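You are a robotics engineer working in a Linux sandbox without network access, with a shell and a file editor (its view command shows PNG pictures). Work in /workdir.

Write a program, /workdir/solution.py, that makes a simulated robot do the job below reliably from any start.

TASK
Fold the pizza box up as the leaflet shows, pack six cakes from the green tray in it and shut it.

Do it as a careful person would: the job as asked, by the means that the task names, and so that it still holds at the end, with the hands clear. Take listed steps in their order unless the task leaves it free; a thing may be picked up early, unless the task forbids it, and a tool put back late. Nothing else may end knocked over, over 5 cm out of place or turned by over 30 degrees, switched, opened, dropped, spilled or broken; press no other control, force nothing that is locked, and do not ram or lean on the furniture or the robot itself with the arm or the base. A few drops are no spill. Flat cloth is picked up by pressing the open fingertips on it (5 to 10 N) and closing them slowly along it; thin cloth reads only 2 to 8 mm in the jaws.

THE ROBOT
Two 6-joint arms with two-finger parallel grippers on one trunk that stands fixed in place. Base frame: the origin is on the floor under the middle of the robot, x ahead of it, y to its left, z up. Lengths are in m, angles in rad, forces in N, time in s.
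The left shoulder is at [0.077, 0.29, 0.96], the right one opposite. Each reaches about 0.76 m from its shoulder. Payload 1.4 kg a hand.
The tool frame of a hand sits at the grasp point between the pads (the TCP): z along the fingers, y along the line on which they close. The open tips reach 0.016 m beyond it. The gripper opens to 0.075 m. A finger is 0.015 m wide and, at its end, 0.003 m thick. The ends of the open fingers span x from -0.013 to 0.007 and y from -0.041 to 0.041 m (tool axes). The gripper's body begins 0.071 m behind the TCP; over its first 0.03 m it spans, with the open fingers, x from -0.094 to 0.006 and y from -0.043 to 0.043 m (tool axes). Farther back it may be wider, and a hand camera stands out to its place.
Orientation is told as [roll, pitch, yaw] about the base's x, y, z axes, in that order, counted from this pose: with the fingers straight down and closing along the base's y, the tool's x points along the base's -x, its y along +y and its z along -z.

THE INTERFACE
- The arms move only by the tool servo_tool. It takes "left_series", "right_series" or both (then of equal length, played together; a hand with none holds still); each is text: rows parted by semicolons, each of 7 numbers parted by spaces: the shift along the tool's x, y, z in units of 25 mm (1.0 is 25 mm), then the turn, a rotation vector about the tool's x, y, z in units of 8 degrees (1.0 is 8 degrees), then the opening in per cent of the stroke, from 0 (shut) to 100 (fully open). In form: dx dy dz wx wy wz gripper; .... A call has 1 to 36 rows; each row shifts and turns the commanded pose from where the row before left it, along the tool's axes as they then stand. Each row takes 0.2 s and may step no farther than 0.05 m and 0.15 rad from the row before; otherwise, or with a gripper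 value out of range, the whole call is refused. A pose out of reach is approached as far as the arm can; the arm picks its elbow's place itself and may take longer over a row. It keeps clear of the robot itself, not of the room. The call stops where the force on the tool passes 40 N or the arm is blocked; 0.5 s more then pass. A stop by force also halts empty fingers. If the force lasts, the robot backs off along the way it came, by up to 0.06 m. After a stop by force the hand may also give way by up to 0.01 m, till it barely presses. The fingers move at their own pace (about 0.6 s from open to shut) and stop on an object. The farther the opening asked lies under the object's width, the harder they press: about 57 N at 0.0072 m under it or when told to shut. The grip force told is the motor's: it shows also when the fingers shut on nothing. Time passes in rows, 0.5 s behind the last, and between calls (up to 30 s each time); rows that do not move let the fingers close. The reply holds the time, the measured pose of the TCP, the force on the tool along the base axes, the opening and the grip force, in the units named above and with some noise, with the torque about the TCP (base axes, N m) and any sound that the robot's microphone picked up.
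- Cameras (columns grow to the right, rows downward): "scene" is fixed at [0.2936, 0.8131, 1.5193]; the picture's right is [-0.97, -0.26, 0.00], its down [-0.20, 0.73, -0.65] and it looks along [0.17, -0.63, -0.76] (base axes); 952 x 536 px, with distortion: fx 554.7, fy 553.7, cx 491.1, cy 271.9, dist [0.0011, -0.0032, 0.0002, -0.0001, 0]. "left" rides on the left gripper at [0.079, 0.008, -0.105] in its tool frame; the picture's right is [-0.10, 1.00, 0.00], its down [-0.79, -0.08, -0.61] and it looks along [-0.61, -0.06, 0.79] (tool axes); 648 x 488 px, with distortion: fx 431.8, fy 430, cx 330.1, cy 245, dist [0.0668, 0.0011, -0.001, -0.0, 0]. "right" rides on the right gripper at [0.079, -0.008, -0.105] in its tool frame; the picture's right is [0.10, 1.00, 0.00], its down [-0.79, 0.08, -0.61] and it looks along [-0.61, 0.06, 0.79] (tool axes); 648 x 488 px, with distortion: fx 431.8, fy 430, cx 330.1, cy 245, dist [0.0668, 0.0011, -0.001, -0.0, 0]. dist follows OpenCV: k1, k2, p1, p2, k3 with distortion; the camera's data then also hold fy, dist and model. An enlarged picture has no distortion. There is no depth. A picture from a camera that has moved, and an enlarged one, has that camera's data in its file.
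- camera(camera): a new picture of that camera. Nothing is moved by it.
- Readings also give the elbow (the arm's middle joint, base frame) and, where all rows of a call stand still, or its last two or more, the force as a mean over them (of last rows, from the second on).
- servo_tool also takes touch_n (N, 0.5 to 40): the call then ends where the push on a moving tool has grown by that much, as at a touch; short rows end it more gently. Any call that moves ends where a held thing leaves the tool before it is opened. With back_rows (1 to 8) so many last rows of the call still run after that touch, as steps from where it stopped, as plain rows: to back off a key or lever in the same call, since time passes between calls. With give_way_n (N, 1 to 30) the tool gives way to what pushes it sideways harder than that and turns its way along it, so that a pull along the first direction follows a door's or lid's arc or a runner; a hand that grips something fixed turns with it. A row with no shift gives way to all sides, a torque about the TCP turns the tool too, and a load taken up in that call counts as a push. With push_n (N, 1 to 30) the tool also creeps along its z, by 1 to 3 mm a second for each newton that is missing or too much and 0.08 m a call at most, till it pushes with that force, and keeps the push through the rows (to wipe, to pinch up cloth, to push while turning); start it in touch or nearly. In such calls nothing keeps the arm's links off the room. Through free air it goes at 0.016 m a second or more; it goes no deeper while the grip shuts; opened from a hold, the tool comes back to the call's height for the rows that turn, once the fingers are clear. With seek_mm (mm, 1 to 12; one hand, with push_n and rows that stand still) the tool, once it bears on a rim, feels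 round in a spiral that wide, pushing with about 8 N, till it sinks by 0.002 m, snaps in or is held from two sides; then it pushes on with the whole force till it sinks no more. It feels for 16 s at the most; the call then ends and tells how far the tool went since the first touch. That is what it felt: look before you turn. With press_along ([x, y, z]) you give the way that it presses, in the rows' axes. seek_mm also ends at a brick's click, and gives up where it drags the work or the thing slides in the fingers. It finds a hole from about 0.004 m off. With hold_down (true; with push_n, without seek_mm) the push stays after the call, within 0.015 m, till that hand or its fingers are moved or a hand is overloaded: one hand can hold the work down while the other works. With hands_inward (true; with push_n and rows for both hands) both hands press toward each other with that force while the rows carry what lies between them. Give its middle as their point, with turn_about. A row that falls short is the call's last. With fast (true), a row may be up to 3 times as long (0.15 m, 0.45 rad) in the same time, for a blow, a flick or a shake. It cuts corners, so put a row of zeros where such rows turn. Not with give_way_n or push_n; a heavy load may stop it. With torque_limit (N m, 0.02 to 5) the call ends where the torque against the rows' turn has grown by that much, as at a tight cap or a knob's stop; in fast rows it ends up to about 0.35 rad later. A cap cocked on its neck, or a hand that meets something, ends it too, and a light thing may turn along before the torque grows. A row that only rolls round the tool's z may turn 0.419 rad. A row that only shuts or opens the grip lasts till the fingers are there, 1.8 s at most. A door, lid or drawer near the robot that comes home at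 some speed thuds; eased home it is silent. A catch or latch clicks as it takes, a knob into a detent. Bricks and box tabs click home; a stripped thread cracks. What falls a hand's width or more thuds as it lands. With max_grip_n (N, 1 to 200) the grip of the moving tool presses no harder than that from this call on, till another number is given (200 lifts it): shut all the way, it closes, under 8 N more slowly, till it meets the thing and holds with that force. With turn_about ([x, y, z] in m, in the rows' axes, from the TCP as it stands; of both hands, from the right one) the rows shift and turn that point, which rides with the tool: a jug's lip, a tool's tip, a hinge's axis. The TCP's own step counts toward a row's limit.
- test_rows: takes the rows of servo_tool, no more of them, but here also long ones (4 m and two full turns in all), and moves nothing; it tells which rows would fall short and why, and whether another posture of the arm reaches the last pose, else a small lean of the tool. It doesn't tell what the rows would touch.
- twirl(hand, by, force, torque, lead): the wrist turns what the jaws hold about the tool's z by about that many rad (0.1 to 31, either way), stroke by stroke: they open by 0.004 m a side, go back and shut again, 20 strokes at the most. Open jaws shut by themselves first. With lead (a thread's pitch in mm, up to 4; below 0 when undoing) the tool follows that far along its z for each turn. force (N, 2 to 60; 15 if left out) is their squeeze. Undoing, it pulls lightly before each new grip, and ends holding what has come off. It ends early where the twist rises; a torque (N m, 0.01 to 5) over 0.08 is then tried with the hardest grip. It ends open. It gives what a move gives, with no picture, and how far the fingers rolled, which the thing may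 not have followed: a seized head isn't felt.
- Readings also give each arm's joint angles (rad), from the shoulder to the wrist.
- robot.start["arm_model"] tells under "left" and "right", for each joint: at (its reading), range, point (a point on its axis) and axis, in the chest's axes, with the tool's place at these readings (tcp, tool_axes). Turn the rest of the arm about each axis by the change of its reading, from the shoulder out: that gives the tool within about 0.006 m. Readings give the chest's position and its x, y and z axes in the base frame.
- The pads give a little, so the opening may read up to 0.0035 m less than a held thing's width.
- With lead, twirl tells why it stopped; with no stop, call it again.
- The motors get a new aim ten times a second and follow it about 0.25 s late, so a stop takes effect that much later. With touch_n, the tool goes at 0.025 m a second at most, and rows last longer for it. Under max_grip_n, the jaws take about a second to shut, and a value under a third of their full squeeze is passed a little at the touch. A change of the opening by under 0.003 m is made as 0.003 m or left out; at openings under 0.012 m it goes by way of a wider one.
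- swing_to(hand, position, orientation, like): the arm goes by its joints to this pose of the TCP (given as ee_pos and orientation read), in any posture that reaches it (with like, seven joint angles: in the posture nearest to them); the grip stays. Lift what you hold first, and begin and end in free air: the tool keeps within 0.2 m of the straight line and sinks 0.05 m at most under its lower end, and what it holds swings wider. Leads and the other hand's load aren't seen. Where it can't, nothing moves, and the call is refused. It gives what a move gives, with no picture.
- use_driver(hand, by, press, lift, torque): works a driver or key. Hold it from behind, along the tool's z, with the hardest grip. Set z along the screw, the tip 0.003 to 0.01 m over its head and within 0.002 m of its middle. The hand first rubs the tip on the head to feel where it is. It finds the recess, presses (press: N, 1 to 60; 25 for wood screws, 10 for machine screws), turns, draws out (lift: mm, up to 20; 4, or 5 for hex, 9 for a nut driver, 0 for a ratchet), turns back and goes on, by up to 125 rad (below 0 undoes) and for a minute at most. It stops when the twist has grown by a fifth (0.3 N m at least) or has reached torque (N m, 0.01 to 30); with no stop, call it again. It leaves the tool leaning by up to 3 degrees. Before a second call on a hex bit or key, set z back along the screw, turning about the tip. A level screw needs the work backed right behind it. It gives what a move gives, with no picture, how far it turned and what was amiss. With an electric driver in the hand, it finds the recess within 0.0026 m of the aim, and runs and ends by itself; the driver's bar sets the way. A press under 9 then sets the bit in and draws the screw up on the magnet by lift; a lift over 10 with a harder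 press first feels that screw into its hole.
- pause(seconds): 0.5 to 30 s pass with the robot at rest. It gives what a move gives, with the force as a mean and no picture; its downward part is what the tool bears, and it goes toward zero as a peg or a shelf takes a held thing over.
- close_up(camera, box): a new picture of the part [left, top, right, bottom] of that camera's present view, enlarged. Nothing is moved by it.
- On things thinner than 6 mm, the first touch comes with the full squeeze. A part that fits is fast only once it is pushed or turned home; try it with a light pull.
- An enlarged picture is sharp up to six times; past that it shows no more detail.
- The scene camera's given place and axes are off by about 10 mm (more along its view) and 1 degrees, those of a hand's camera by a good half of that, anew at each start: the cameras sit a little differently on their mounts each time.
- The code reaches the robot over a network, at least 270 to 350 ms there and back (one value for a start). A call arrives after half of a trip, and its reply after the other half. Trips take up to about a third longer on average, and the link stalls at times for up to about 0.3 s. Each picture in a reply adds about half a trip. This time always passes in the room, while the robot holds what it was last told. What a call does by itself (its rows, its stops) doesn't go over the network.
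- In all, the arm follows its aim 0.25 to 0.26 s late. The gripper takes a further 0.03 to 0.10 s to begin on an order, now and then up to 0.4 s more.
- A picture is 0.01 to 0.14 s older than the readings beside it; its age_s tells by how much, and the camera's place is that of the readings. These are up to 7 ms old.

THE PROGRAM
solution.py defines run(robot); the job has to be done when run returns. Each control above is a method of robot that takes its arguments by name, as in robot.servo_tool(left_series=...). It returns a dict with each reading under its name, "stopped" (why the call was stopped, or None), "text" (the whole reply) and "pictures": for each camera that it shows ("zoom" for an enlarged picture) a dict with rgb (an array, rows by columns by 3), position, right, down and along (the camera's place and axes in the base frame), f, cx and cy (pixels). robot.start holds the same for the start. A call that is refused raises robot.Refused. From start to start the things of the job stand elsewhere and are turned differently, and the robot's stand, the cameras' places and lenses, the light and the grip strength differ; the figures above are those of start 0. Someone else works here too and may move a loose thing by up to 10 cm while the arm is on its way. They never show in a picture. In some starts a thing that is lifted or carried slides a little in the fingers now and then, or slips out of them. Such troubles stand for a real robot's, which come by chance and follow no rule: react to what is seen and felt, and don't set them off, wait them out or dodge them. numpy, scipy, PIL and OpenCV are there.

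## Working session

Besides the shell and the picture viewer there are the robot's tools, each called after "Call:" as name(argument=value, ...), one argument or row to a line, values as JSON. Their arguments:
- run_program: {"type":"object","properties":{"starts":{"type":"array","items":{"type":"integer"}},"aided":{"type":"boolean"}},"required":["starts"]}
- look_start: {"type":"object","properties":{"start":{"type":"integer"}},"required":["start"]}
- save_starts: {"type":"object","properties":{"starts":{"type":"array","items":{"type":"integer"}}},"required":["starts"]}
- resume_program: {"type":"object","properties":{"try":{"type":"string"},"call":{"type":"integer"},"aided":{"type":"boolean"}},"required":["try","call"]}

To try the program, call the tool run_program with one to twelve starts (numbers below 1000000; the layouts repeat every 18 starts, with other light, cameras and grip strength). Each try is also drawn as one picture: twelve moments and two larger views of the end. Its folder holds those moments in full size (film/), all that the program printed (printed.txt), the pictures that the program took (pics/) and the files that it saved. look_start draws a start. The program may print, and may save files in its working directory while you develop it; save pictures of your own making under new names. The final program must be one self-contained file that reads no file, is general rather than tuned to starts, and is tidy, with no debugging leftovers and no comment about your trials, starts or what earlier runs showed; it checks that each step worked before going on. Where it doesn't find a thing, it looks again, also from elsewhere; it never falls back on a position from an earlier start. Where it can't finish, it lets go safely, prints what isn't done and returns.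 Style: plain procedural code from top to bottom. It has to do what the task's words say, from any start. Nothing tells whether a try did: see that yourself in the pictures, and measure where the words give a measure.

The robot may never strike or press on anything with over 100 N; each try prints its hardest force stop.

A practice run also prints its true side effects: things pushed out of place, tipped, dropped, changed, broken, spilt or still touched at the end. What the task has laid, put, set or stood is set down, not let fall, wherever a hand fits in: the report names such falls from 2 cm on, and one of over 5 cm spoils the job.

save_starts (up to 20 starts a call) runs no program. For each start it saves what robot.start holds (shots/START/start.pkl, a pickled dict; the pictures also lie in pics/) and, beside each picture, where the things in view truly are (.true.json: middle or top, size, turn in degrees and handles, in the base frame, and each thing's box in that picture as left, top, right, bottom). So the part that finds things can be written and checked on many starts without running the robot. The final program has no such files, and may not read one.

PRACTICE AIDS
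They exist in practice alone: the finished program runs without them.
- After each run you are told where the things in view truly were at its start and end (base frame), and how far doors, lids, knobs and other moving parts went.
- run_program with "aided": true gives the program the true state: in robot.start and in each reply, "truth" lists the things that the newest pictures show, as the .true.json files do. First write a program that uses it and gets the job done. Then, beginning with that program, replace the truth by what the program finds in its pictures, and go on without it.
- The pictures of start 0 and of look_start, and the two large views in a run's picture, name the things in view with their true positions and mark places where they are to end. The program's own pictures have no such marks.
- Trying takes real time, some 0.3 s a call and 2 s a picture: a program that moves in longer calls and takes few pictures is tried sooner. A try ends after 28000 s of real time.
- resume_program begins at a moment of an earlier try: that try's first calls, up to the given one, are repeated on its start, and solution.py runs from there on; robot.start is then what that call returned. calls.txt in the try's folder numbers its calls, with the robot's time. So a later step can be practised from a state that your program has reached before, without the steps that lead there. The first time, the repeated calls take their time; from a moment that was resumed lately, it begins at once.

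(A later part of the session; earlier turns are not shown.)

```bash
cd /workdir; cat dev/main.py dev/full.py dev/dbg.py
```

```text
def back_off():
    """After a mishap, the hands open a little, draw back and rise."""
    for hand in HANDS:
        resync(hand, min(S['reply'][hand + '_grip_width'] + 0.014, OPEN))
    for move in (lambda hand: S['aim', hand], lambda hand: hovering(hand, S['aim', hand], 0.05), lifted):
        try:
            play({hand: through(hand, [move(hand)], 0.02) + [move(hand)] * 3 for hand in HANDS}, max_grip_n=200)
        except Trouble:
            pass


def attempt(step, *arguments):
    try:
        step(*arguments)
    except Trouble as trouble:
        note('TROUBLE', trouble)  #D
        back_off()
        return False
    return True


def bring(*wishes):
    """Moves the box till it stands about as well as it can."""
    for allowance in 0.025, 0.04, 0.06:
        place, cost, present = best_place(*wishes)
        if present < cost + allowance:
            return
        stage('bring %s %.3f -> %.3f' % (np.round(place * [1000, 1000, 57.3]), present, cost), 0)  #D
        if not attempt(shift, place):
            inspect()


def achieve(what, done, step, verify):
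    """Does a step and looks at the result, till it is done."""
    for S['tries'] in range(4):
        if done():
            return
        stage(what, S['tries'])  #D
        attempt(step)
        if not attempt(verify):
            verify()
    if not done():
        raise Trouble(what)


def fold(name, least, step, *hinges):
    """Folds a panel to at least this angle, or a little less after several tries. The hinges are those to be measured after each."""
    achieve('folding the ' + name, lambda: angle_of(name) >= least * (1 - 0.035 * S['tries']), step, lambda: inspect(*hinges or [name]))


def check_front_wall():
    rolls = [(90, 90)] + [(0, 0), (45, 5), (45, 35), (50, 65)] * (S['clicks'] < 2)
    inspect('front wall', 'near back ear', 'far back ear', guesses=[{'wall top': top, 'inner wall': inner} for top, inner in rolls])


def count_cakes():
    if len(S['cakes']) != 6:
        inspect()
        S['cakes'] = []
        note_cakes(overview('right', on_box(0, 0), 0, 0.36))
        find_cakes()


def job():
    flat, walled, formed, lid = (0.39, 0.22, 17), (0.395, 0.115, 2), (0.42, 0.115, 6), ('back wall', 'lid')
    yield 'find the box and the cakes'
    get_bearings()
    find_cakes()
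    S['tray'] = np.array(S['cakes'])
    yield 'fold up the sides'
    bring(flat, (-0.119, -0.06))
    for where in ('near', 'far'):
        fold(where + ' side', 6, lambda: break_side(where))
    for where in ('near', 'far'):
        fold(where + ' side', 86, lambda: fold_side(where), where + ' side', where + ' front ear', where + ' back ear')
    yield 'fold in the front ears'
    bring(flat)
    for where in ('near', 'far'):
        fold(where + ' front ear', 74, lambda: fold_ear(where, 'front'), where + ' side', where + ' front ear')
    yield 'raise the front wall and roll it over'
    fold('front wall', 5, break_front)
    fold('front wall', 30, raise_front)
    achieve('rolling over the front wall', lambda: angle_of('front wall') > 82 and S['clicks'] >= 2, roll_front, check_front_wall)
    yield 'fold in the back ears'
    bring(walled)
    for where in ('near', 'far'):
        fold(where + ' back ear', 80, lambda: fold_ear(where, 'back'))
    yield 'raise the back wall and the lid'
    achieve('raising the lid', lambda: angle_of('back wall') > 15 and angle_of('lid') > 30, raise_lid, lambda: inspect(*lid))
    yield 'fold in the wings and the lid flap'
    for where in ('near', 'far'):
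        fold(where + ' wing', 85, lambda: fold_wing(where), *lid, where + ' wing')
    fold('lid flap', 45, fold_lid_flap, *lid, 'lid flap')
    yield 'pack the cakes'
    bring(formed)
    for left in range(5, -1, -1):
        achieve('packing the cakes', lambda: len(free_slots()) <= left, pack_cake, count_cakes)
    yield 'shut the lid'
    inspect(*lid)
    achieve('shutting the lid', lambda: angle_of('back wall') > 78 and angle_of('lid') > 82, shut_lid, lambda: inspect(*lid))


def run(robot):
    begin(Counted(robot))
    try:
        for task in job():
            pass
        task = 'DONE'
    except (Trouble, SystemError) as trouble:
        note('TROUBLE final', trouble)
        back_off()
    finally:
        dump()
    park('right'); park('left')
    print(task, FLAGS[:8], len(FLAGS))


import sys, pickle, copy, time, traceback
LOG, PICS, FLAGS, MOCK, AID = [], [], [], False, False
T0 = time.time()
np.set_printoptions(suppress=True, linewidth=250)
def note(*a):
    s = ' '.join(str(x) for x in a)
    if MOCK: return print(s)
    open('dbg.txt', 'a').write(s + '\n')
    if s.startswith(('TROUBLE', 'OVERRIDE', 'AGAIN')): FLAGS.append(s[:60])
def dump():
    if not MOCK: pickle.dump(dict(LOG=LOG, PICS=PICS, clear=S['clear'].astype(np.float16)), open('log.pkl', 'wb'))
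def state():
    return copy.deepcopy(({k: v for k, v in S.items() if k not in ('robot', 'reply', 'clear')}, X))
def stage(what, tried):
    note('=== %s try %d t=%.0f call %d real %.0f cpu %.0f' % (what, tried, S['reply']['time'], S.get('calls', 0), time.time() - T0, time.process_time()))
    if tried: note('AGAIN', what)
    LOG.append(({k: v for k, v in S['reply'].items() if k != 'pictures'} | {'stage': what, 'call': S.get('calls', 0)}, *state())); dump()
    if S['reply']['time'] > S.get('limit', 3300): raise SystemError('too long')
def log():
    r = S['reply']
    extra = [l for l in r['text'].split('\n') if not l.startswith(('time', 'left_', 'right_', 'chest', 'left joints', 'right joints', 'stops so far', 'hardest press')) or 'stopped' in l]
    if ''.join(extra): note('  >>', ' '.join(extra)[:260])
    LOG.append(({k: v for k, v in r.items() if k not in ('pictures', 'truth')} | {'call': -S.get('calls', 0), 'aims': [S['aim', h] for h in HANDS], 'sent': [S['sent', h] for h in HANDS], 'X': dict(X)}, None, None))
def logpic(name, r):
    if 'truth' in r: S['reply'] = dict(S['reply'], truth=r['truth']); S.setdefault('T', {}).update(truth())
    f = sys._getframe(); by = {}
    while f: by[f.f_code.co_name] = {k: f.f_locals[k] for k in ('hinges', 'guesses') if k in f.f_locals}; f = f.f_back
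    PICS.append((name, {k: v for k, v in r.items() if k != 'pictures'} | {'call': S.get('calls', 0), 'by': by}, *state()))
class Counted:
    def __init__(s, robot): s.robot, s.start = robot, robot.start
    def __getattr__(s, name):
        def call(**k):
            S['calls'] = S.get('calls', 0) + 1
            return getattr(s.robot, name)(**k)
        return call
def truth():
    return {t['name'].replace('pizza box ', '').replace('left', 'near').replace('right', 'far').replace('lid wing', 'wing'): t for t in S['reply'].get('truth', []) if t['name'] != 'cake'}
def true_box():
    b = S['T']['pizza box']; return np.array([*b['centre'][:2], (np.radians(b['yaw']) + 1.57) % np.pi - 1.57])
def ab(n): return ''.join(w[0] for w in n.split()).upper()
def show(tag='', hands=()):
    if MOCK: return
    T = truth(); r = S['reply']; s = '%s t=%.0f' % (tag, r['time'])
    if 'pizza box' in T:
        b = T['pizza box']; b = '%.0f,%.0f,%.0f/%s' % (*np.multiply(b['centre'][:2], 1000), b['yaw'], b['tilt'])
        if b != S.get('shownbox'): s += ' box ' + b
        S['shownbox'] = b
    s += ' ' + ' '.join('%s=%.0f' % (ab(n), t['now']) for n, t in T.items() if 'now' in t and abs(t['now'] - S.get('shown' + n, 0)) > 1.4 and not S.update({'shown' + n: t['now']}))
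    for h in hands:
        p, R = measured(h); o, B = box_frame(); a = S['aim', h]
        s += ' | %s d%s r%s F%s g%.0f' % (np.round(B.T @ (p - o) * 1000).astype(int), np.round(B.T @ (p - a[0]) * 1000).astype(int), np.round(B.T @ Rotation.from_matrix(R @ a[1].T).as_rotvec(degrees=True)).astype(int), np.round(B.T @ r[h + '_wrist_force']).astype(int), r[h + '_grip_width'] * 1000)
    note(s)
def peep(tag, hand):
    if not MOCK: picture(hand); show(tag, HANDS)
def info(tag, hand, plane, which=1):
    if MOCK: return
    F = S['reply'][hand + '_wrist_force']
    show('%s %s F%s' % (tag, np.round(fingertip(hand, plane, which) * 1000).astype(int), np.round(np.array([plane[1], UP]) @ F).astype(int)))
def bearings_info():
    if 'T' in S: S['gauge'] = (X['box'] - true_box()) * [1, 1, 0]
    note('bearings box', np.round(X['box'] * [1000, 1000, 57.3]), 'edge %.3f' % S['edge'], 'gauge', np.round(S.get('gauge', np.zeros(3)) * 1000))
def box_error(): return np.round((X['box'] - S['gauge'] - true_box()) * [1000, 1000, 57.3], 1)
def compare(hinges, found):
    if 'gauge' not in S:
        note('  seen', np.round(X['box'] * [1000, 1000, 57.3]), ' '.join('%s %.0f' % (ab(n), angle_of(n)) for n in hinges)); return found
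    e = box_error(); T = S['T']
    note('  seen', np.round(X['box'] * [1000, 1000, 57.3]), 'err', e, ' '.join('%s %.0f/%.0f' % (ab(n), angle_of(n), T[n]['now']) for n in NAMES[1:] if n in T and (n in hinges or abs(angle_of(n) - T[n]['now']) > 5)))
    if AID:
        if not found or (abs(e) > [12, 12, 4]).any(): note('OVERRIDE box', found); X['box'] = true_box() + S['gauge']
        for n in hinges:
            if n in T and abs(angle_of(n) - T[n]['now']) > 8: note('OVERRIDE', n); believe(n, T[n]['now'])
    return found or AID
def look_info(views):
    e = box_error() if 'gauge' in S else np.zeros(3)
    note('  look %.2f' % support(*views), [len(visible_rim(v)[0]) for v in views], 'err', e, *(np.round((measured(v['name'])[0] - supposing_arm(v['name'])) * 1000, 1) for v in views))
    if AID and 'gauge' in S and support(*views) < 0.42 and (abs(e) < [10, 10, 3]).all(): note('OVERRIDE look'); return True
def supposing_arm(h):
    now = X[h]; X[h] = S['calibrated', h]; p = measured(h)[0]; X[h] = now; return p
def cakes_info(view, found):
    T = [np.array(t['centre']) + S['gauge'] for t in S['reply'].get('truth', []) if t['name'] == 'cake' and 'gauge' in S]
    note('  cakes', len(found), 'of', len(T), [tuple(int(x) for x in np.round((c - min(T, key=lambda t: np.linalg.norm(t - c)))[:2] * 1000)) for c in found if T],
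         'in', [tuple(int(x) for x in np.round(box_frame()[1].T @ (c - on_box(0, 0)) * 1000))[:2] for c in found if np.linalg.norm(c - on_box(0, 0)) < 0.12])
def resume(robot, run, call):
    D = pickle.load(open('/workdir/runs/%s/log.pkl' % run, 'rb'))
    r, St, Xs = [l for l in D['LOG'] if l[0].get('call') == call][0]
    S.update(St); X.update(Xs); S['clear'] = D['clear'].astype(np.float32); S['robot'], S['reply'] = Counted(robot), robot.start
    note('resumed', r['stage'], r['time'], robot.start['time'])
WORST = {}
def check(paths):
    if not MOCK: return
    n = max(len(p) for p in paths.values()); P = {h: paths.get(h, [S['aim', h]] * n)[:36] for h in HANDS}
    where = '<'.join([f.name for f in traceback.extract_stack()[::-1] if f.name not in ('check', 'play', 'go', '<lambda>', '<module>', 'achieve', 'run', 'job', 'fold', '<listcomp>')][:2])
    def flag(kind, value, limit):
        if value < limit: note('  !%s %.0f' % (kind, value * 1000), where)
    flag('CLOSE', min(apart(claimed('left', a), claimed('right', b)) for a, b in zip(P['left'], P['right'])), 0.028)
    flag('NEAR', min(apart(spheres('left', a), spheres('right', b)) for a, b in zip(P['left'], P['right'])), 0.02)
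    for h in paths:
        B = [spheres(h, a) for a in P[h]]
        flag('REACH ' + h, min(readings(h, a)[1] for a in P[h]), 0.01)
        flag('LOW ' + h, min((C[14:, 2] - C[14:, 3]).min() for C in B) - TABLE, 0.02)
        flag('ROOM ' + h, min(leeway(h, a) for a in P[h]), 0.008)
        if ('travel' in where or 'park' in where) and not P[h][-1][3].any(): flag('CARD ' + h, min(off_card(C) for C in B), 0.005)
        if len(S['cakes']) and 'cake' not in where: flag('CAKE ' + h, min(apart(C, np.array([(*c[:2], c[2] + 0.012, 0.026) for c in S['cakes']])) for C in B), 0.005)
def plan_info(hand, how, aim, poses, merit):
    h = other(hand); busy = np.vstack([claimed(hand, p) for p in poses])
    hw = [x if isinstance(x, str) else round(float(x), 3) for x in how if not isinstance(x, (dict, tuple, np.ndarray))]
    note('plan %.2f' % merit, hand, hw, 'room%.0f/%.0f' % (min(leeway(hand, p) for p in poses) * 1000, leeway(h, aim) * 1000), 'm%.2f' % margin(hand, *poses), '| hold', np.round(box_frame()[1].T @ (aim[0] - on_box(0, 0)) * 1000).astype(int)[:2], 'lean%.0f' % np.degrees(np.arccos(-aim[1][2, 2])), 'm%.2f' % margin(h, aim), 'apart%.0f' % (apart(claimed(h, aim), busy) * 1000), 'card%.0f' % (off_card(spheres(h, aim)[2:]) * 1000), 'F%.0f' % aim[3][2])
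def mock_bearings():
    S['edge'] = S['mock edge']
def mock_cakes(view):
    S['cakes'] = list(S['mock cakes'])
```

```bash
cd /workdir; for k in 9 3; do echo "######## $k"; awk '/=== folding the front wall/{f=1} f' runs/077_start$k/dbg.txt | cut -c1-200 | head -60; done
```

```text
######## 9
=== folding the front wall try 0 t=737 call 247 real 942 cpu 165
plan 0.40 left ['near', 0.055, -1.0, -15.0] room106/127 m0.24 | hold [  0 -99] lean31 m0.23 apart57 card16 F-14
  look 0.71 [73, 154] err [-2.1  0.9 -0.1] [-1.2 -0.9 -0. ] [-0.1 -0.1 -0.9]
grip t=760 box 425,260,-5/0 FW=-0 NBE=-1 FFE=76 | [-97  55  30] d[ 1  0 -2] r[0 0 0] F[-2  2  2] g2
tipped t=764 box 426,241,-7/42 FW=42 NFE=88 FFE=80 BW=-2 | [-94   6 112] d[5 3 0] r[ 1  0 -2] F[-3  2 -5] g2
locate ('front wall',) [1.07]
  seen [422. 263.  -6.] err [-2.   1.   0.5] FW 7/8 NBE -45/-11
=== folding the front wall try 0 t=784 call 265 real 1003 cpu 170
plan 0.34 right [-0.02, -1.0, 42.0] room39/56 m0.09 | hold [-15  25] lean40 m0.85 apart49 card13 F-18
  look 0.85 [186, 77] err [-3.2 -0.4  0.5] [ 0.   0.4 -0.1] [ 0.5 -0.  -1.8]
table [114   8] F[ 4 19] t=812 box 426,258,-7/0 FW=8 BW=0 NFE=87 NBE=-11 FFE=76
edge [108   1] F[8 6] t=814 
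half [83 52] F[7 3] t=818 IW=7 WT=8 FW=32
reached 90 F2 [-1 82] F[5 2] t=822 FW=86 NFE=89 FFE=89
off [91 45] F[-4 -1] t=824 IW=1 WT=1 FW=42 NFE=87 FS=81
locate ('front wall',) [1.06]
  seen [422. 263.  -6.] err [-2.5  1.9  0.5] FW 42/42 FS 88/81 NBE -45/-11
=== rolling over the front wall try 0 t=842 call 285 real 1072 cpu 175
SHIFT 0.24 [422. 263.  -6.] [422. 233.  -6.]
plan 0.63 left [0.0] room123/103 m0.70 | hold [-40 -20] lean31 m0.21 apart80 card6 F-10
  look 0.77 [178, 202] err [-2.2  1.4  0.8] [-1.3 -1.2  0.8] [ 1.  -0.8 -1.8]
dragged to [422. 233.  -6.] t=894 box 427,234,-7/0 NFE=82 NS=81 FW=40 | [-35 126   3] d[0 1 0] r[1 0 0] F[2 4 4] g0 | [-38 -46   2] d[-1  9 -1] r[2 0 0] F[-3  3  7] g0
dragged to [422. 233.  -6.] t=895 box 427,231,-7/0  | [-35 123   3] d[ 1 -2  0] r[0 0 0] F[2 3 6] g0 | [-37 -51   2] d[ 0  4 -1] r[ 3 -1  1] F[0 5 8] g0
locate () [0.62 0.63 0.6 ]
  seen [421. 233.  -7.] err [-4.9 -2.5  0.2] FS 88/81 NS 95/80 NBE -45/-12
plan 0.35 right [-0.03, -1.0, 42.0] room28/150 m0.10 | hold [ 0 40] lean15 m0.85 apart61 card19 F-18
  look 0.82 [227, 160] err [-3.6 -1.7  0.5] [-1.1 -1.5  0.3] [-0.4 -0.3 -0.4]
roll 30 [35 87] F[4 1] t=940 box 428,231,-7/0 IW=-1 WT=-1 FW=32
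roll 30 [-9 98] F[3 0] t=942 
roll 30 [-29  82] F[-1 -1] t=943 
roll 30 [-35  55] F[1 1] t=945 
roll 30 [-37  44] F[3 6] t=947 NFE=84 NS=90
roll 30 [ 8 83] F[-3 -1] t=948 
roll 30 [-20  55] F[2 1] t=950 
roll 37 [-30  44] F[7 6] t=952 
roll 55 [-34  45] F[-2 10] t=954 NFE=88 NS=92
roll 57 [-34  44] F[-1 13] t=955 
roll 42 [-34  43] F[ 9 16] t=957 
roll 27 [-33  45] F[ 3 15] t=959 NFE=94
roll 27 [-33  45] F[ 6 15] t=960 
TROUBLE the inner wall did not go down
locate ('front wall', 'near back ear', 'far back ear') [0.46 0.46 0.47 0.46 0.47]
  seen [420. 230.  -5.] err [-2.3  1.3  0.2] FW 31/32 FS 88/81 NS 95/78 FBE -32/-32 NBE -35/-11
=== rolling over the front wall try 1 t=979 call 331 real 1327 cpu 254
AGAIN rolling over the front wall
plan 0.33 right [-0.03, 1.0, 48.0] room30/213 m0.07 | hold [ 0 40] lean21 m0.55 apart52 card14 F-18
  look 0.77 [168, 174] err [-2.   1.1  0.2] [-0.5 -0.2 -0.3] [-0.6  0.5 -0.9]
roll 31 [40 92] F[3 0] t=1012 box 424,225,-5/0 NFE=83 NS=78
roll 31 [-14 108] F[3 0] t=1014 
roll 31 [-36  97] F[3 0] t=1016 
roll 31 [-40  66] F[3 0] t=1017 
roll 31 [-31  35] F[0 1] t=1019 
roll 31 [ 6 90] F[-4 -1] t=1021 NFE=79
roll 31 [-22  66] F[5 1] t=1022 
roll 37 [-25  34] F[3 1] t=1024 NFE=70 NS=81
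roll 55 [-30  25] F[-7  3] t=1026 box 424,224,-5/0 NFE=57 FW=6 NS=88
roll 55 [-29  26] F[-6  6] t=1028 NFE=54 FW=-0 NS=92
roll 43 [-22  22] F[3 6] t=1029 FFE=76
roll 28 [-18  17] F[-1  5] t=1031 
roll 25 [-18  16] F[-2  6] t=1032 
######## 3
=== folding the front wall try 0 t=780 call 247 real 1111 cpu 239
plan 0.38 left ['near', 0.055, -1.0, -15.0] room139/100 m0.40 | hold [  0 -99] lean28 m0.17 apart59 card17 F-11
  look 0.86 [65, 168] err [ 0.5 -0.6  0.7] [-0.  -0.4 -0.1] [-0.   0.9  0.9]
grip t=803 box 457,284,-17/0 NBE=-1 FFE=84 | [-100   54   30] d[-1 -1 -2] r[0 0 0] F[-2  1  2] g2
tipped t=807 box 454,266,-18/41 FW=41 NFE=88 FFE=85 BW=-3 | [-97   5 113] d[2 2 1] r[ 1  0 -1] F[-1  2 -4] g2
locate ('front wall',) [1.09]
  seen [458. 286. -17.] err [-0.2 -0.7  0.2] FW 9/9 NFE 82/87 NBE -45/-11
=== folding the front wall try 0 t=827 call 265 real 1162 cpu 243
SHIFT -0.49 [458. 286. -17.] [438. 256.  -5.]
plan 0.60 left [0.0] room80/125 m0.35 | hold [ -40 -110] lean28 m0.20 apart90 card15 F-13
  look 0.85 [169, 255] err [-0.4  0.1  0.1] [-0.4 -1.1 -0.3] [ 0.1  1.1 -0.7]
dragged to [438. 256.  -5.] t=881 box 438,261,-5/0 NFE=82 FW=0 BW=-0 | [-31 119   3] d[-2 -3  0] r[0 0 0] F[2 3 6] g0 | [ -27 -156    3] d[-3  1  0] r[1 0 1] F[-1  5  6] g0
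locate () [0.88]
  seen [437. 261.  -5.] err [ 0.2  0.8 -0. ] NBE -45/-11
plan 0.34 right [-0.02, -1.0, 36.0] room70/131 m0.07 | hold [-40  25] lean30 m0.82 apart45 card15 F-18
  look 0.78 [192, 73] err [ 0.2  0.  -0. ] [-0.4 -0.3  0.3] [ 0.2 -0.3 -1. ]
table [117  -2] F[3 6] t=923 box 438,260,-5/0 FW=2 NBE=-11 FFE=83
edge [108  10] F[8 1] t=925 FW=8
half [76 70] F[9 2] t=928 IW=8 WT=9 NS=89 FW=36 NFE=84
reached 92 F2 [ -5 100] F[4 0] t=933 FW=87 NFE=89 FFE=89
off [90 67] F[-3  0] t=936 IW=1 WT=1 FW=43 NFE=84 FFE=84
locate ('front wall',) [0.92]
  seen [434. 258.  -5.] err [-2.6 -1.4  0.3] FW 44/43 NS 95/88 NBE -45/-11
=== rolling over the front wall try 0 t=953 call 302 real 1495 cpu 323
plan 0.27 right [-0.03, -1.0, 48.0] room34/120 m0.01 | hold [ 0 40] lean15 m0.81 apart60 card19 F-18
  look 0.91 [237, 218] err [-0.8 -0.5  0.4] [-0.9  0.5 -0.2] [-0.6 -0.5  0.3]
roll 30 [ 35 102] F[3 1] t=983 IW=-0 WT=-0 NFE=83 FW=32 FS=87
roll 30 [ -7 106] F[3 0] t=984 
roll 30 [-28  86] F[4 0] t=986 
roll 30 [-34  56] F[6 1] t=988 
roll 30 [-33  48] F[1 4] t=990 
roll 30 [ 9 87] F[-4 -1] t=991 
roll 30 [-20  61] F[6 0] t=993 
roll 37 [-30  48] F[3 6] t=995 NFE=88 NS=91
roll 54 [-35  50] F[-3  9] t=996 
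roll 57 [-35  49] F[-1 12] t=998 
roll 43 [-34  48] F[10 14] t=1000 
roll 29 [-34  50] F[ 1 13] t=1002 
roll 28 [-32  50] F[ 1 11] t=1004 
TROUBLE the inner wall did not go down
locate ('front wall', 'near back ear', 'far back ear') [0.47 0.47 0.47 0.47 0.47]
  seen [432. 257.  -3.] err [ 1.2 -0.  -0.3] FW 33/33 NS 95/78 FBE -37/-39 NBE -33/-11
=== rolling over the front wall try 1 t=1023 call 331 real 1614 cpu 338
AGAIN rolling over the front wall
plan 0.30 right [-0.03, -1.0, 48.0] room26/122 m0.03 | hold [ 0 40] lean15 m0.82 apart63 card19 F-18
  look 0.78 [236, 210] err [1.7 0.7 0. ] [-0.2  0.6  0.6] [ 0.2 -1.  -0.1]
roll 30 [44 87] F[3 0] t=1058 box 432,257,-3/0 NFE=83 NS=78
roll 30 [ -5 105] F[5 0] t=1060 
roll 30 [-30  88] F[4 1] t=1061 
roll 30 [-36  53] F[4 0] t=1063 
roll 30 [-39  47] F[3 5] t=1065 NS=89
roll 30 [ 9 83] F[-5 -1] t=1066 
roll 30 [-20  57] F[3 1] t=1068 
roll 37 [-31  48] F[3 6] t=1070 
roll 54 [-35  48] F[-1 12] t=1072 NFE=88 NS=92
roll 57 [-35  48] F[ 3 14] t=1073 
roll 42 [-34  48] F[11 15] t=1075 
roll 30 [-32  49] F[ 2 16] t=1077 
roll 29 [-31  49] F[ 5 14] t=1078 
TROUBLE the inner wall did not go down
```

```bash
cd /workdir; diff <(cat /tmp/dev_bak_076/two.py) dev/two.py | head -120; for k in 8; do echo "######## $k"; awk '/=== rolling over/{f=1} f' runs/077_start$k/dbg.txt | cut -c1-200 | head -40; done
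```

```text
3c3
< SPRINGBACK = [0, 13, 17, 29, 40, 54, 71, 102, 119, 144, 160], [0, 0, 3, 10, 16, 24, 34, 51, 63, 79, 94]
---
> SPRINGBACK = [0, 13, 17, 29, 40, 54, 71, 102, 119, 146], [0, 0, 3, 10, 16, 24, 34, 51, 63, 88]
50c50
<         point = on_box(*(*spot, 0.003)[:3])
---
>         point = on_box(*spot, 0.003)
158,159c158,159
<         pull = (points[-1] - points[0]) / max(np.linalg.norm(points[-1] - points[0]), 0.03)
<         return [eased(hand, pose(point + 0.003 * pull, aim[1], 0, (0.5 * pull - UP) * 6), limit=24) for point in points]
---
>         pull = (points[-1] - points[0]) / max(np.linalg.norm(points[-1] - points[0]), 0.012)
>         return [eased(hand, pose(point + 0.006 * pull, aim[1], 0, (0.5 * pull - UP) * 6), limit=24) for point in points]
223a224,230
> def feel_edge(hand, plane, s, z, force):
>     """Pushes the outer finger against an edge that should be at s and returns the plane, moved to where the edge is."""
>     go(hand, finger(plane, s + 0.01, z, 0, 2 * (z < 0.003)), *(finger(plane, s, z, push, 2 * (z < 0.003)) for push in (3, force)), step=0.005, wait=2)
>     info('edge', hand, plane)  #D
>     return plane[0] + plane[1] * np.clip(fingertip(hand, plane)[0] - s, -0.006, 0.006), *plane[1:]
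> 
> 
243,246c250
<     point, out, R = plane = feel_table(hand, section(name, *how), width + 0.01)
<     go(hand, finger(plane, width, 0, 3, 2), finger(plane, width, 0, force, 2), step=0.005, wait=2)
<     info('edge', hand, plane)  #D
<     plane = point + out * np.clip(fingertip(hand, plane)[0] - width, -0.006, 0.006), out, R
---
>     plane = feel_edge(hand, feel_table(hand, section(name, *how), width + 0.01), width, 0, force)
268c272
<     depth = np.interp(angle, [90, 130], [0.014, 0.009])
---
>     depth = np.interp(angle, [10, 45, 90, 130], [0.007, 0.011, 0.014, 0.009])
271c275
<         return finger(plane, width * np.cos(a) + 0.001, max(0.002, width * np.sin(a) - depth), push, (push * np.sin(a) - resistance) * np.cos(a),
---
>         return finger(plane, width * np.cos(a) + 0.001, max(0.001, width * np.sin(a) - depth), push, (push * np.sin(a) - resistance) * np.cos(a),
300,306c304,318
<     plane = feel_table(hand, section(name, *how), width * np.cos(np.radians(now)) + 0.01)
<     go(hand, *(sweep_pose(plane, width, a, resistance * min(1, 0.1 + (a - now) / 25)) for a in np.linspace(now, min(peak - 6, 138), 24)),
<        last_push(hand, plane, width, peak, resistance), step=0.02, wait=3)
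<     for _ in range(4):
<         if peak > 130 and fingertip(hand, plane)[1] > 0.0245:
<             info('dwell', hand, plane)  #D
<             go(hand, S['aim', hand], wait=2)
---
>     s, z = width * np.cos(np.radians(now)), width * np.sin(np.radians(now))
>     plane = feel_table(hand, section(name, *how), s + 0.01 + 0.008 * (now > 25))
>     if now < 25:
>         plane = feel_edge(hand, plane, s, max(z - 0.008, 0), 1.6 * resistance)
>     path = [sweep_pose(plane, width, a, resistance * min(1, 0.1 + (now < 25) + (a - now) / 25)) for a in np.linspace(now, min(peak - 6, 140), 26)]
>     go(hand, *path[:13], step=0.02)
>     info('half', hand, plane)  #D
>     if now < 25 and peak > 130 and fingertip(hand, plane)[0] > 0.036:
>         raise Trouble('the finger jammed on the edge')
>     go(hand, *path[13:], last_push(hand, plane, width, peak, resistance), step=0.02, wait=3)
>     if peak > 130 and fingertip(hand, plane)[1] > 0.01:
>         for _ in range(3):  #D
>             info('dwell', hand, plane); S['reply'] = S['robot'].pause(seconds=10)  #D
>         if 0:  #D
>           S['robot'].pause(seconds=30)
312c324
<     go(hand, *(sweep_pose(plane, width, a, resistance * k) for a, k in zip(np.linspace(reached, min(now, 90), 6), np.linspace(1, 0, 6))),
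---
>     go(hand, *(sweep_pose(plane, width, a, resistance * k) for a, k in zip(np.linspace(min(reached, peak), min(now, 90), 6), np.linspace(1, 0, 6))),
320c332
<     raise_flap(where + ' side', 0.0509, 148, (-0.045, -0.015, 0.015), [(sign * u, v) for u in (0.055,) for v in (-0.06, -0.035, -0.01, 0.015)])
---
>     raise_flap(where + ' side', 0.0509, 151, (-0.045, -0.015, 0.015), [(sign * u, v) for u in (0.055,) for v in (-0.06, -0.035, -0.01, 0.015)])
335,338c347,349
<     """The right hand's pose on the double front wall."""
<     u, sign, lean = how
<     B = box_frame()[1]
<     return pose(on_box(u, -0.078, 0.027), rot(B[:, 1], -lean) @ facing(sign * B[:, 0]), gap, -UP * force, -B[:, 0] * force * 0.015)
---
>     """The right hand's pose on a wall of the formed box."""
>     point, out, R = section(*how)
>     return pose(point - out * 0.0035 * (how[0] == 'front wall') + UP * 0.024, R, gap, -UP * force, cross(out, UP) * force * 0.015)
342c353,354
<     """The ways to grip the front wall where it now stands, with the merit of each and the room that it takes up."""
---
>     """The ways to grip the box where it now stands, with the merit of each and the room that it takes up.
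>     A squeeze works the front wall's tabs loose, so the sides are better."""
344c356
<     for how in itertools.product((-0.06, -0.02, 0.02, 0.06), (-1, 1), range(0, 41, 10)):
---
>     for how in itertools.product(('near side', 'far side', 'front wall'), (-0.045, 0.0, 0.03), (-1, 1), range(-40, 41, 10)):
346,349c358,361
<         reach = margin('right', aim, hovering('right', aim, 0.05))
<         if reach > 0.04 and aim[0][0] > S['edge'] + 0.012:
<             room = min(leeway('right', aim), leeway('right', hovering('right', wall_grip(how, 0.05))))
<             found[how] = np.interp(reach, [0.04, 0.15], [0, 0.02]) + room_merit(room, 0.012, 0.022) - 0.0002 * how[2], taken('right', aim)
---
>         if (reach := margin('right', aim, hovering('right', aim, 0.05))) > 0.04:
>             room = min(leeway('right', aim), leeway('right', hovering('right', wall_grip(how, 0.05))), off_card(spheres('right', aim)[6:]) + 0.008)
>             cost = 0.0002 * abs(how[3]) + 0.15 * (how[0] == 'front wall') + 4 * max(S['edge'] + 0.012 - aim[0][0], 0)
>             found[how] = np.interp(reach, [0.04, 0.15], [0, 0.02]) + room_merit(room, 0.012, 0.022) - cost, taken('right', aim)
354c366
<     """The right hand grips the front wall."""
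---
>     """The right hand grips a wall."""
362,363c374,375
<     if not 0.004 < S['reply']['right_grip_width'] < 0.02:
<         raise Trouble('the front wall is not in the fingers')
---
>     if not 0.001 < S['reply']['right_grip_width'] < 0.016:
>         raise Trouble('the wall is not in the fingers')
382c394
<     how = best((here[how][0] + there[how][0] - 0.1 * abs(how[0]), how) for how in here if how in there)[1]
---
>     how = best((here[how][0] + there[how][0] - 0.1 * abs(how[1]), how) for how in here if how in there)[1]
388,390c400,402
< def tab_path(name, point, R, ahead, peak, lid, n):
<     """The left hand comes to a panel, takes it by its faces and turns it in to `peak`, while it leans the lid to that angle."""
<     outline, now = PANELS[name][1], angle_of(name)
---
> def tab_path(name, point, R, ahead, peak, lean, n):
>     """The left hand comes to a panel, takes it by its faces and turns it in to `peak`, while it leans the panel that bears it to that angle."""
>     (bearer, outline), now = PANELS[name], angle_of(name)
392,393c404,405
######## 8
=== rolling over the front wall try 0 t=1024 call 332 real 1600 cpu 306
SHIFT 0.25 [375. 289.   8.] [375. 289.  16.]
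plan 0.55 left [0.0] room55/41 m0.46 | hold [-40 -20] lean40 m0.29 apart95 card10 F-10
  look 0.81 [135, 301] err [-1.4 -0.5  0.8] [-1.1 -1.2 -0.4] [ 0.4 -0.4 -0.3]
dragged to [375. 289.  16.] t=1078 box 379,291,8/0  | [-69 150   3] d[-1  0  0] r[ 0 -1  0] F[3 2 4] g0 | [-39 -24   6] d[-4  4  3] r[1 0 1] F[0 4 7] g0
locate () [1.03]
  seen [374. 289.   8.] err [-2.6 -1.1  0.3] NS 93/85 FBE -35/-17
plan 0.25 right [0.0, 1.0, 48.0] room30/95 m0.00 | hold [50 40] lean15 m0.42 apart56 card18 F-18
  look 0.74 [192, 132] err [-2.4 -0.5 -0.2] [-0.1 -1.  -0.4] [-0.2  1.3  0.8]
roll 30 [37 93] F[ 4 -1] t=1120 FBE=-17 FW=71 NFE=86 FFE=85
roll 30 [ -1 100] F[6 0] t=1122 IW=4 WT=5 FW=90 NFE=90 FFE=91
roll 30 [-18  95] F[6 1] t=1124 IW=13 WT=16 NFE=104 FFE=97
roll 30 [-33  84] F[8 4] t=1125 IW=15 WT=38
roll 30 [-20  69] F[-1  7] t=1127 IW=27
roll 30 [15 85] F[-4 -2] t=1129 IW=12 WT=20 FW=72 NFE=86 FFE=85
roll 30 [-19  79] F[2 3] t=1131 IW=19 WT=30 FW=91 NFE=93 FFE=94
roll 36 [-24  67] F[2 8] t=1132 WT=43 IW=27 FS=80 NFE=102 FFE=98 NS=83
roll 54 [-22  63] F[ 1 10] t=1134 IW=35
roll 54 [-38  40] F[-4  5] t=1136 WT=41 IW=79 FS=84 NFE=93 FFE=93
roll 43 [-35  31] F[2 6] t=1138 IW=92 FW=88 NFE=89 FFE=89
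  >> stopped in row 4 (right hand): the held thing left the tool; the commanded pose is now the measured one
roll 28 [-27  22] F[5 6] t=1142 box 380,291,7/0 IW=110 FS=86 NS=86
roll 25 [-24  21] F[0 5] t=1143 IW=113
open t=1146  | [  2 -70  25] d[2 1 3] r[0 0 0] F[-2 -4  1] g25
plan 0.23 right [0.0, 48.0] room42/76 m0.15 | hold [ 80 -79] lean22 m0.42 apart38 card17 F-25
pressed t=1157 box 380,292,7/0 IW=109 WT=48 | [ 79 -75  50] d[-1  4 -6] r[1 0 0] F[-1  1 28] g0 | [  3 -70  25] d[3 1 3] r[0 0 0] F[-2 -4  2] g25
shut 16 clicks 0 t=1173 IW=66 WT=94 FS=90 NS=90 | [ 79 -74  46] d[ -2   5 -10] r[1 1 0] F[ 0  1 26] g0 | [  2 -73  22] d[2 6 0] r[ 2 -1  0] F[2 2 6] g20
slipped clicks 0 t=1176 IW=76 WT=88
shut 26 clicks 0 t=1178 IW=78 | [ 78 -74  46] d[ -2   4 -10] r[1 1 0] F[ 0  2 26] g0 | [ -1 -74  19] d[-1  5 -3] r[2 0 1] F[ 0 -4  6] g19
slipped clicks 0 t=1181 box 379,291,8/0 IW=87 WT=81
shut 12 clicks 0 t=1184 box 379,289,8/0  | [ 79 -75  47] d[-2  4 -9] r[1 1 0] F[ 0  1 26] g0 | [ -4 -76  14] d[-4  3 -9] r[1 1 1] F[1 3 5] g19
slipped clicks 0 t=1186 box 379,290,8/0 IW=96 WT=75
shut 40 clicks 0 t=1189 box 378,288,9/1 FW=90 IW=107 WT=73 | [ 78 -75  48] d[-2  4 -8] r[1 1 0] F[-1  2 25] g0 | [ -6 -81  11] d[ -6  -2 -12] r[0 2 1] F[0 1 4] g9
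  >> heard: click, click
slipped clicks 2 t=1191 box 378,288,9/0 IW=86 WT=94
set t=1191  | [ 78 -74  46] d[ -2   4 -10] r[1 1 0] F[ 0  1 25] g0 | [ -6 -82  10] d[ -6  -3 -12] r[0 2 1] F[0 0 0] g24
  >> right hand out of reach, approached as far as the arm can: row 6 (row 6: the arm would meet the other arm; short by 0.013 m and 0.087 rad)
  >> right hand out of reach, approached as far as the arm can: row 1 (row 1: the arm would meet the other arm; short by 0.029 m and 0.14 rad)
  >> right hand out of reach, approached as far as the arm can: row 1 (row 1: the arm would meet the other arm; short by 0.027 m and 0.035 rad)
locate ('front wall', 'near back ear', 'far back ear') [1.05]
```

```bash
cd /workdir; cut -c1-230 runs/077_start14/dbg.txt | head -70
```

```text
calibrated left 8 7 0.99 [ -0. -10.  -4.  32.  41.  89.  -0.  -0.  -2.  -1.   2.   3.   8.  -3.   2.]
calibrated right 7 7 0.98 [  7.   2. -19.  13. -45. -37.  -4.   8.  -2.   4.   1.  -2.   4.   4.  -7.]
bearings box [393. 281.  -9.] edge 0.178 gauge [-5.  5.  0.]
  cakes 4 of 6 [(3, -1), (2, 0), (1, -2), (2, -2)] in []
  cakes 6 of 6 [(2, -5), (1, -4), (1, -6), (0, -5), (0, -5), (1, -7)] in []
=== bring [360. 220.   6.] 0.158 -> 0.060 try 0 t=83 call 37 real 101 cpu 13
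plan 0.66 left [0.0] room60/74 m0.55 | hold [-40 -20] lean31 m0.27 apart89 card14 F-10
  look 0.71 [68, 151] err [ 0.2 -0.7  0. ] [-0.6 -0.3  0.3] [ 0.8 -1.1 -0.8]
dragged to [360. 220.   6.] t=105 box 363,224,-2/0  | [-49  89   4] d[-1 -1  1] r[ 0 -1  0] F[2 4 6] g0 | [ -59 -102    1] d[-1 -2 -2] r[ 0 -1  1] F[-1  5  5] g0
locate () [1.05]
  seen [359. 228.  -1.] err [ 1.7 -0.7  1. ] 
=== folding the near side try 0 t=122 call 54 real 140 cpu 16
plan 0.38 left [0.015, 1.0, -6.0, -1.0] room19/37 m0.39 | hold [-119  -10] lean31 m0.57 apart56 card22 F-14
  look 0.59 [84, 96] err [ 0.6 -0.6  1.3] [-0.7  0.2 -0.1] [ 1.8 -1.3 -1.5]
table [262  -1] F[-1  8] t=144 
edge [254   0] F[6 2] t=146 
carried [215 137] F[7 1] t=151 box 348,224,-2/31 NS=31 FS=5 FW=2 BW=9
broken r255
locate ('near side',) [1.22]
  seen [359. 230.  -1.] err [ 1.6 -0.3  0.9] NS 10/9
=== folding the far side try 0 t=170 call 72 real 189 cpu 20
SHIFT 0.02 [359. 230.  -1.] [379. 230.  -5.]
plan 0.62 left [0.0] room77/27 m0.83 | hold [-40 -20] lean15 m0.33 apart104 card17 F-14
  look 0.74 [88, 129] err [ 1.  -0.6  1.2] [-0.5 -0.2 -0.1] [ 0.9 -0.9 -0.7]
dragged to [379. 230.  -5.] t=223 box 385,228,-3/0 BW=-0 FW=0 NS=9 | [-10 165   3] d[-9  1  0] r[0 2 0] F[-5  0  7] g0 | [-10 -20   2] d[ 5 -5 -1] r[-1 -1 -1] F[-4 -4  7] g0
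dragged to [379. 230.  -5.] t=224 box 386,228,-3/0  | [ -5 165   3] d[-4  1  0] r[0 3 0] F[-5 -1  7] g0 | [ -9 -19   2] d[ 6 -4 -1] r[-1 -1 -1] F[-2 -3  6] g0
dragged to [379. 230.  -5.] t=225 box 387,228,-3/0  | [ -3 165   3] d[-1  1  0] r[1 3 0] F[-5  0  6] g0 | [-11 -18   2] d[ 4 -3 -1] r[-1 -1 -1] F[-3 -4  6] g0
locate () [1.18]
  seen [382. 232.  -3.] err [ 0.5 -0.7  0.2] 
plan 0.36 left [-0.015, -1.0, 0.0, -1.0] room14/23 m0.32 | hold [119 -60] lean40 m0.37 apart82 card13 F-9
  look 0.77 [111, 75] err [ 0.8 -1.1  0. ] [-0.2 -0.4  0.3] [0.8 1.1 1.1]
  >> stopped in row 3 (right hand): the arm was blocked (hand on something outside); the commanded pose is now the measured one
TROUBLE stopped in row 3 (right hand): the arm was blocked (hand on something outside); the commanded pose is now the measured one
locate ('far side',) [1.01]
  seen [382. 233.  -3.] err [0.4 0.2 0.3] FS -1/1
=== folding the far side try 1 t=284 call 107 real 353 cpu 59
AGAIN folding the far side
plan 0.36 left [-0.015, -1.0, 0.0, -1.0] room14/23 m0.32 | hold [119 -60] lean40 m0.36 apart82 card14 F-9
  look 0.79 [130, 87] err [1.4 0.4 0.2] [ 0.2 -0.4  0.9] [1.1 0.6 1.3]
  >> stopped in row 8 (right hand): the arm was blocked (hand on something outside); the commanded pose is now the measured one
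TROUBLE stopped in row 8 (right hand): the arm was blocked (hand on something outside); the commanded pose is now the measured one
locate ('far side',) [1.02]
  seen [382. 234.  -3.] err [0.5 0.4 0.4] FS -1/0
=== folding the far side try 2 t=326 call 122 real 400 cpu 63
AGAIN folding the far side
plan 0.36 left [-0.015, -1.0, 0.0, -1.0] room14/23 m0.31 | hold [119 -60] lean40 m0.36 apart82 card14 F-9
  look 0.83 [131, 85] err [1.7 0.2 0.1] [ 0.4 -0.4  1. ] [0.5 1.3 1.3]
  >> stopped in row 8 (right hand): the arm was blocked (hand on something outside); the commanded pose is now the measured one
TROUBLE stopped in row 8 (right hand): the arm was blocked (hand on something outside); the commanded pose is now the measured one
locate ('far side',) [1.01]
  seen [382. 233.  -3.] err [0.5 0.1 0.2] FS -1/0
=== folding the far side try 3 t=367 call 137 real 439 cpu 67
AGAIN folding the far side
plan 0.36 left [-0.015, -1.0, -6.0, -1.0] room14/23 m0.21 | hold [119 -60] lean40 m0.36 apart70 card14 F-9
  look 0.74 [152, 90] err [ 1.6  0.4 -0. ] [ 0.4 -0.1  0.7] [0.7 0.7 1. ]
  >> stopped in row 8 (right hand): the arm was blocked (hand on something outside); the commanded pose is now the measured one
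TROUBLE stopped in row 8 (right hand): the arm was blocked (hand on something outside); the commanded pose is now the measured one
locate ('far side',) [1.]
  seen [383. 233.  -3.] err [0.1 0.2 0.5] FS -1/0
TROUBLE final folding the far side
```

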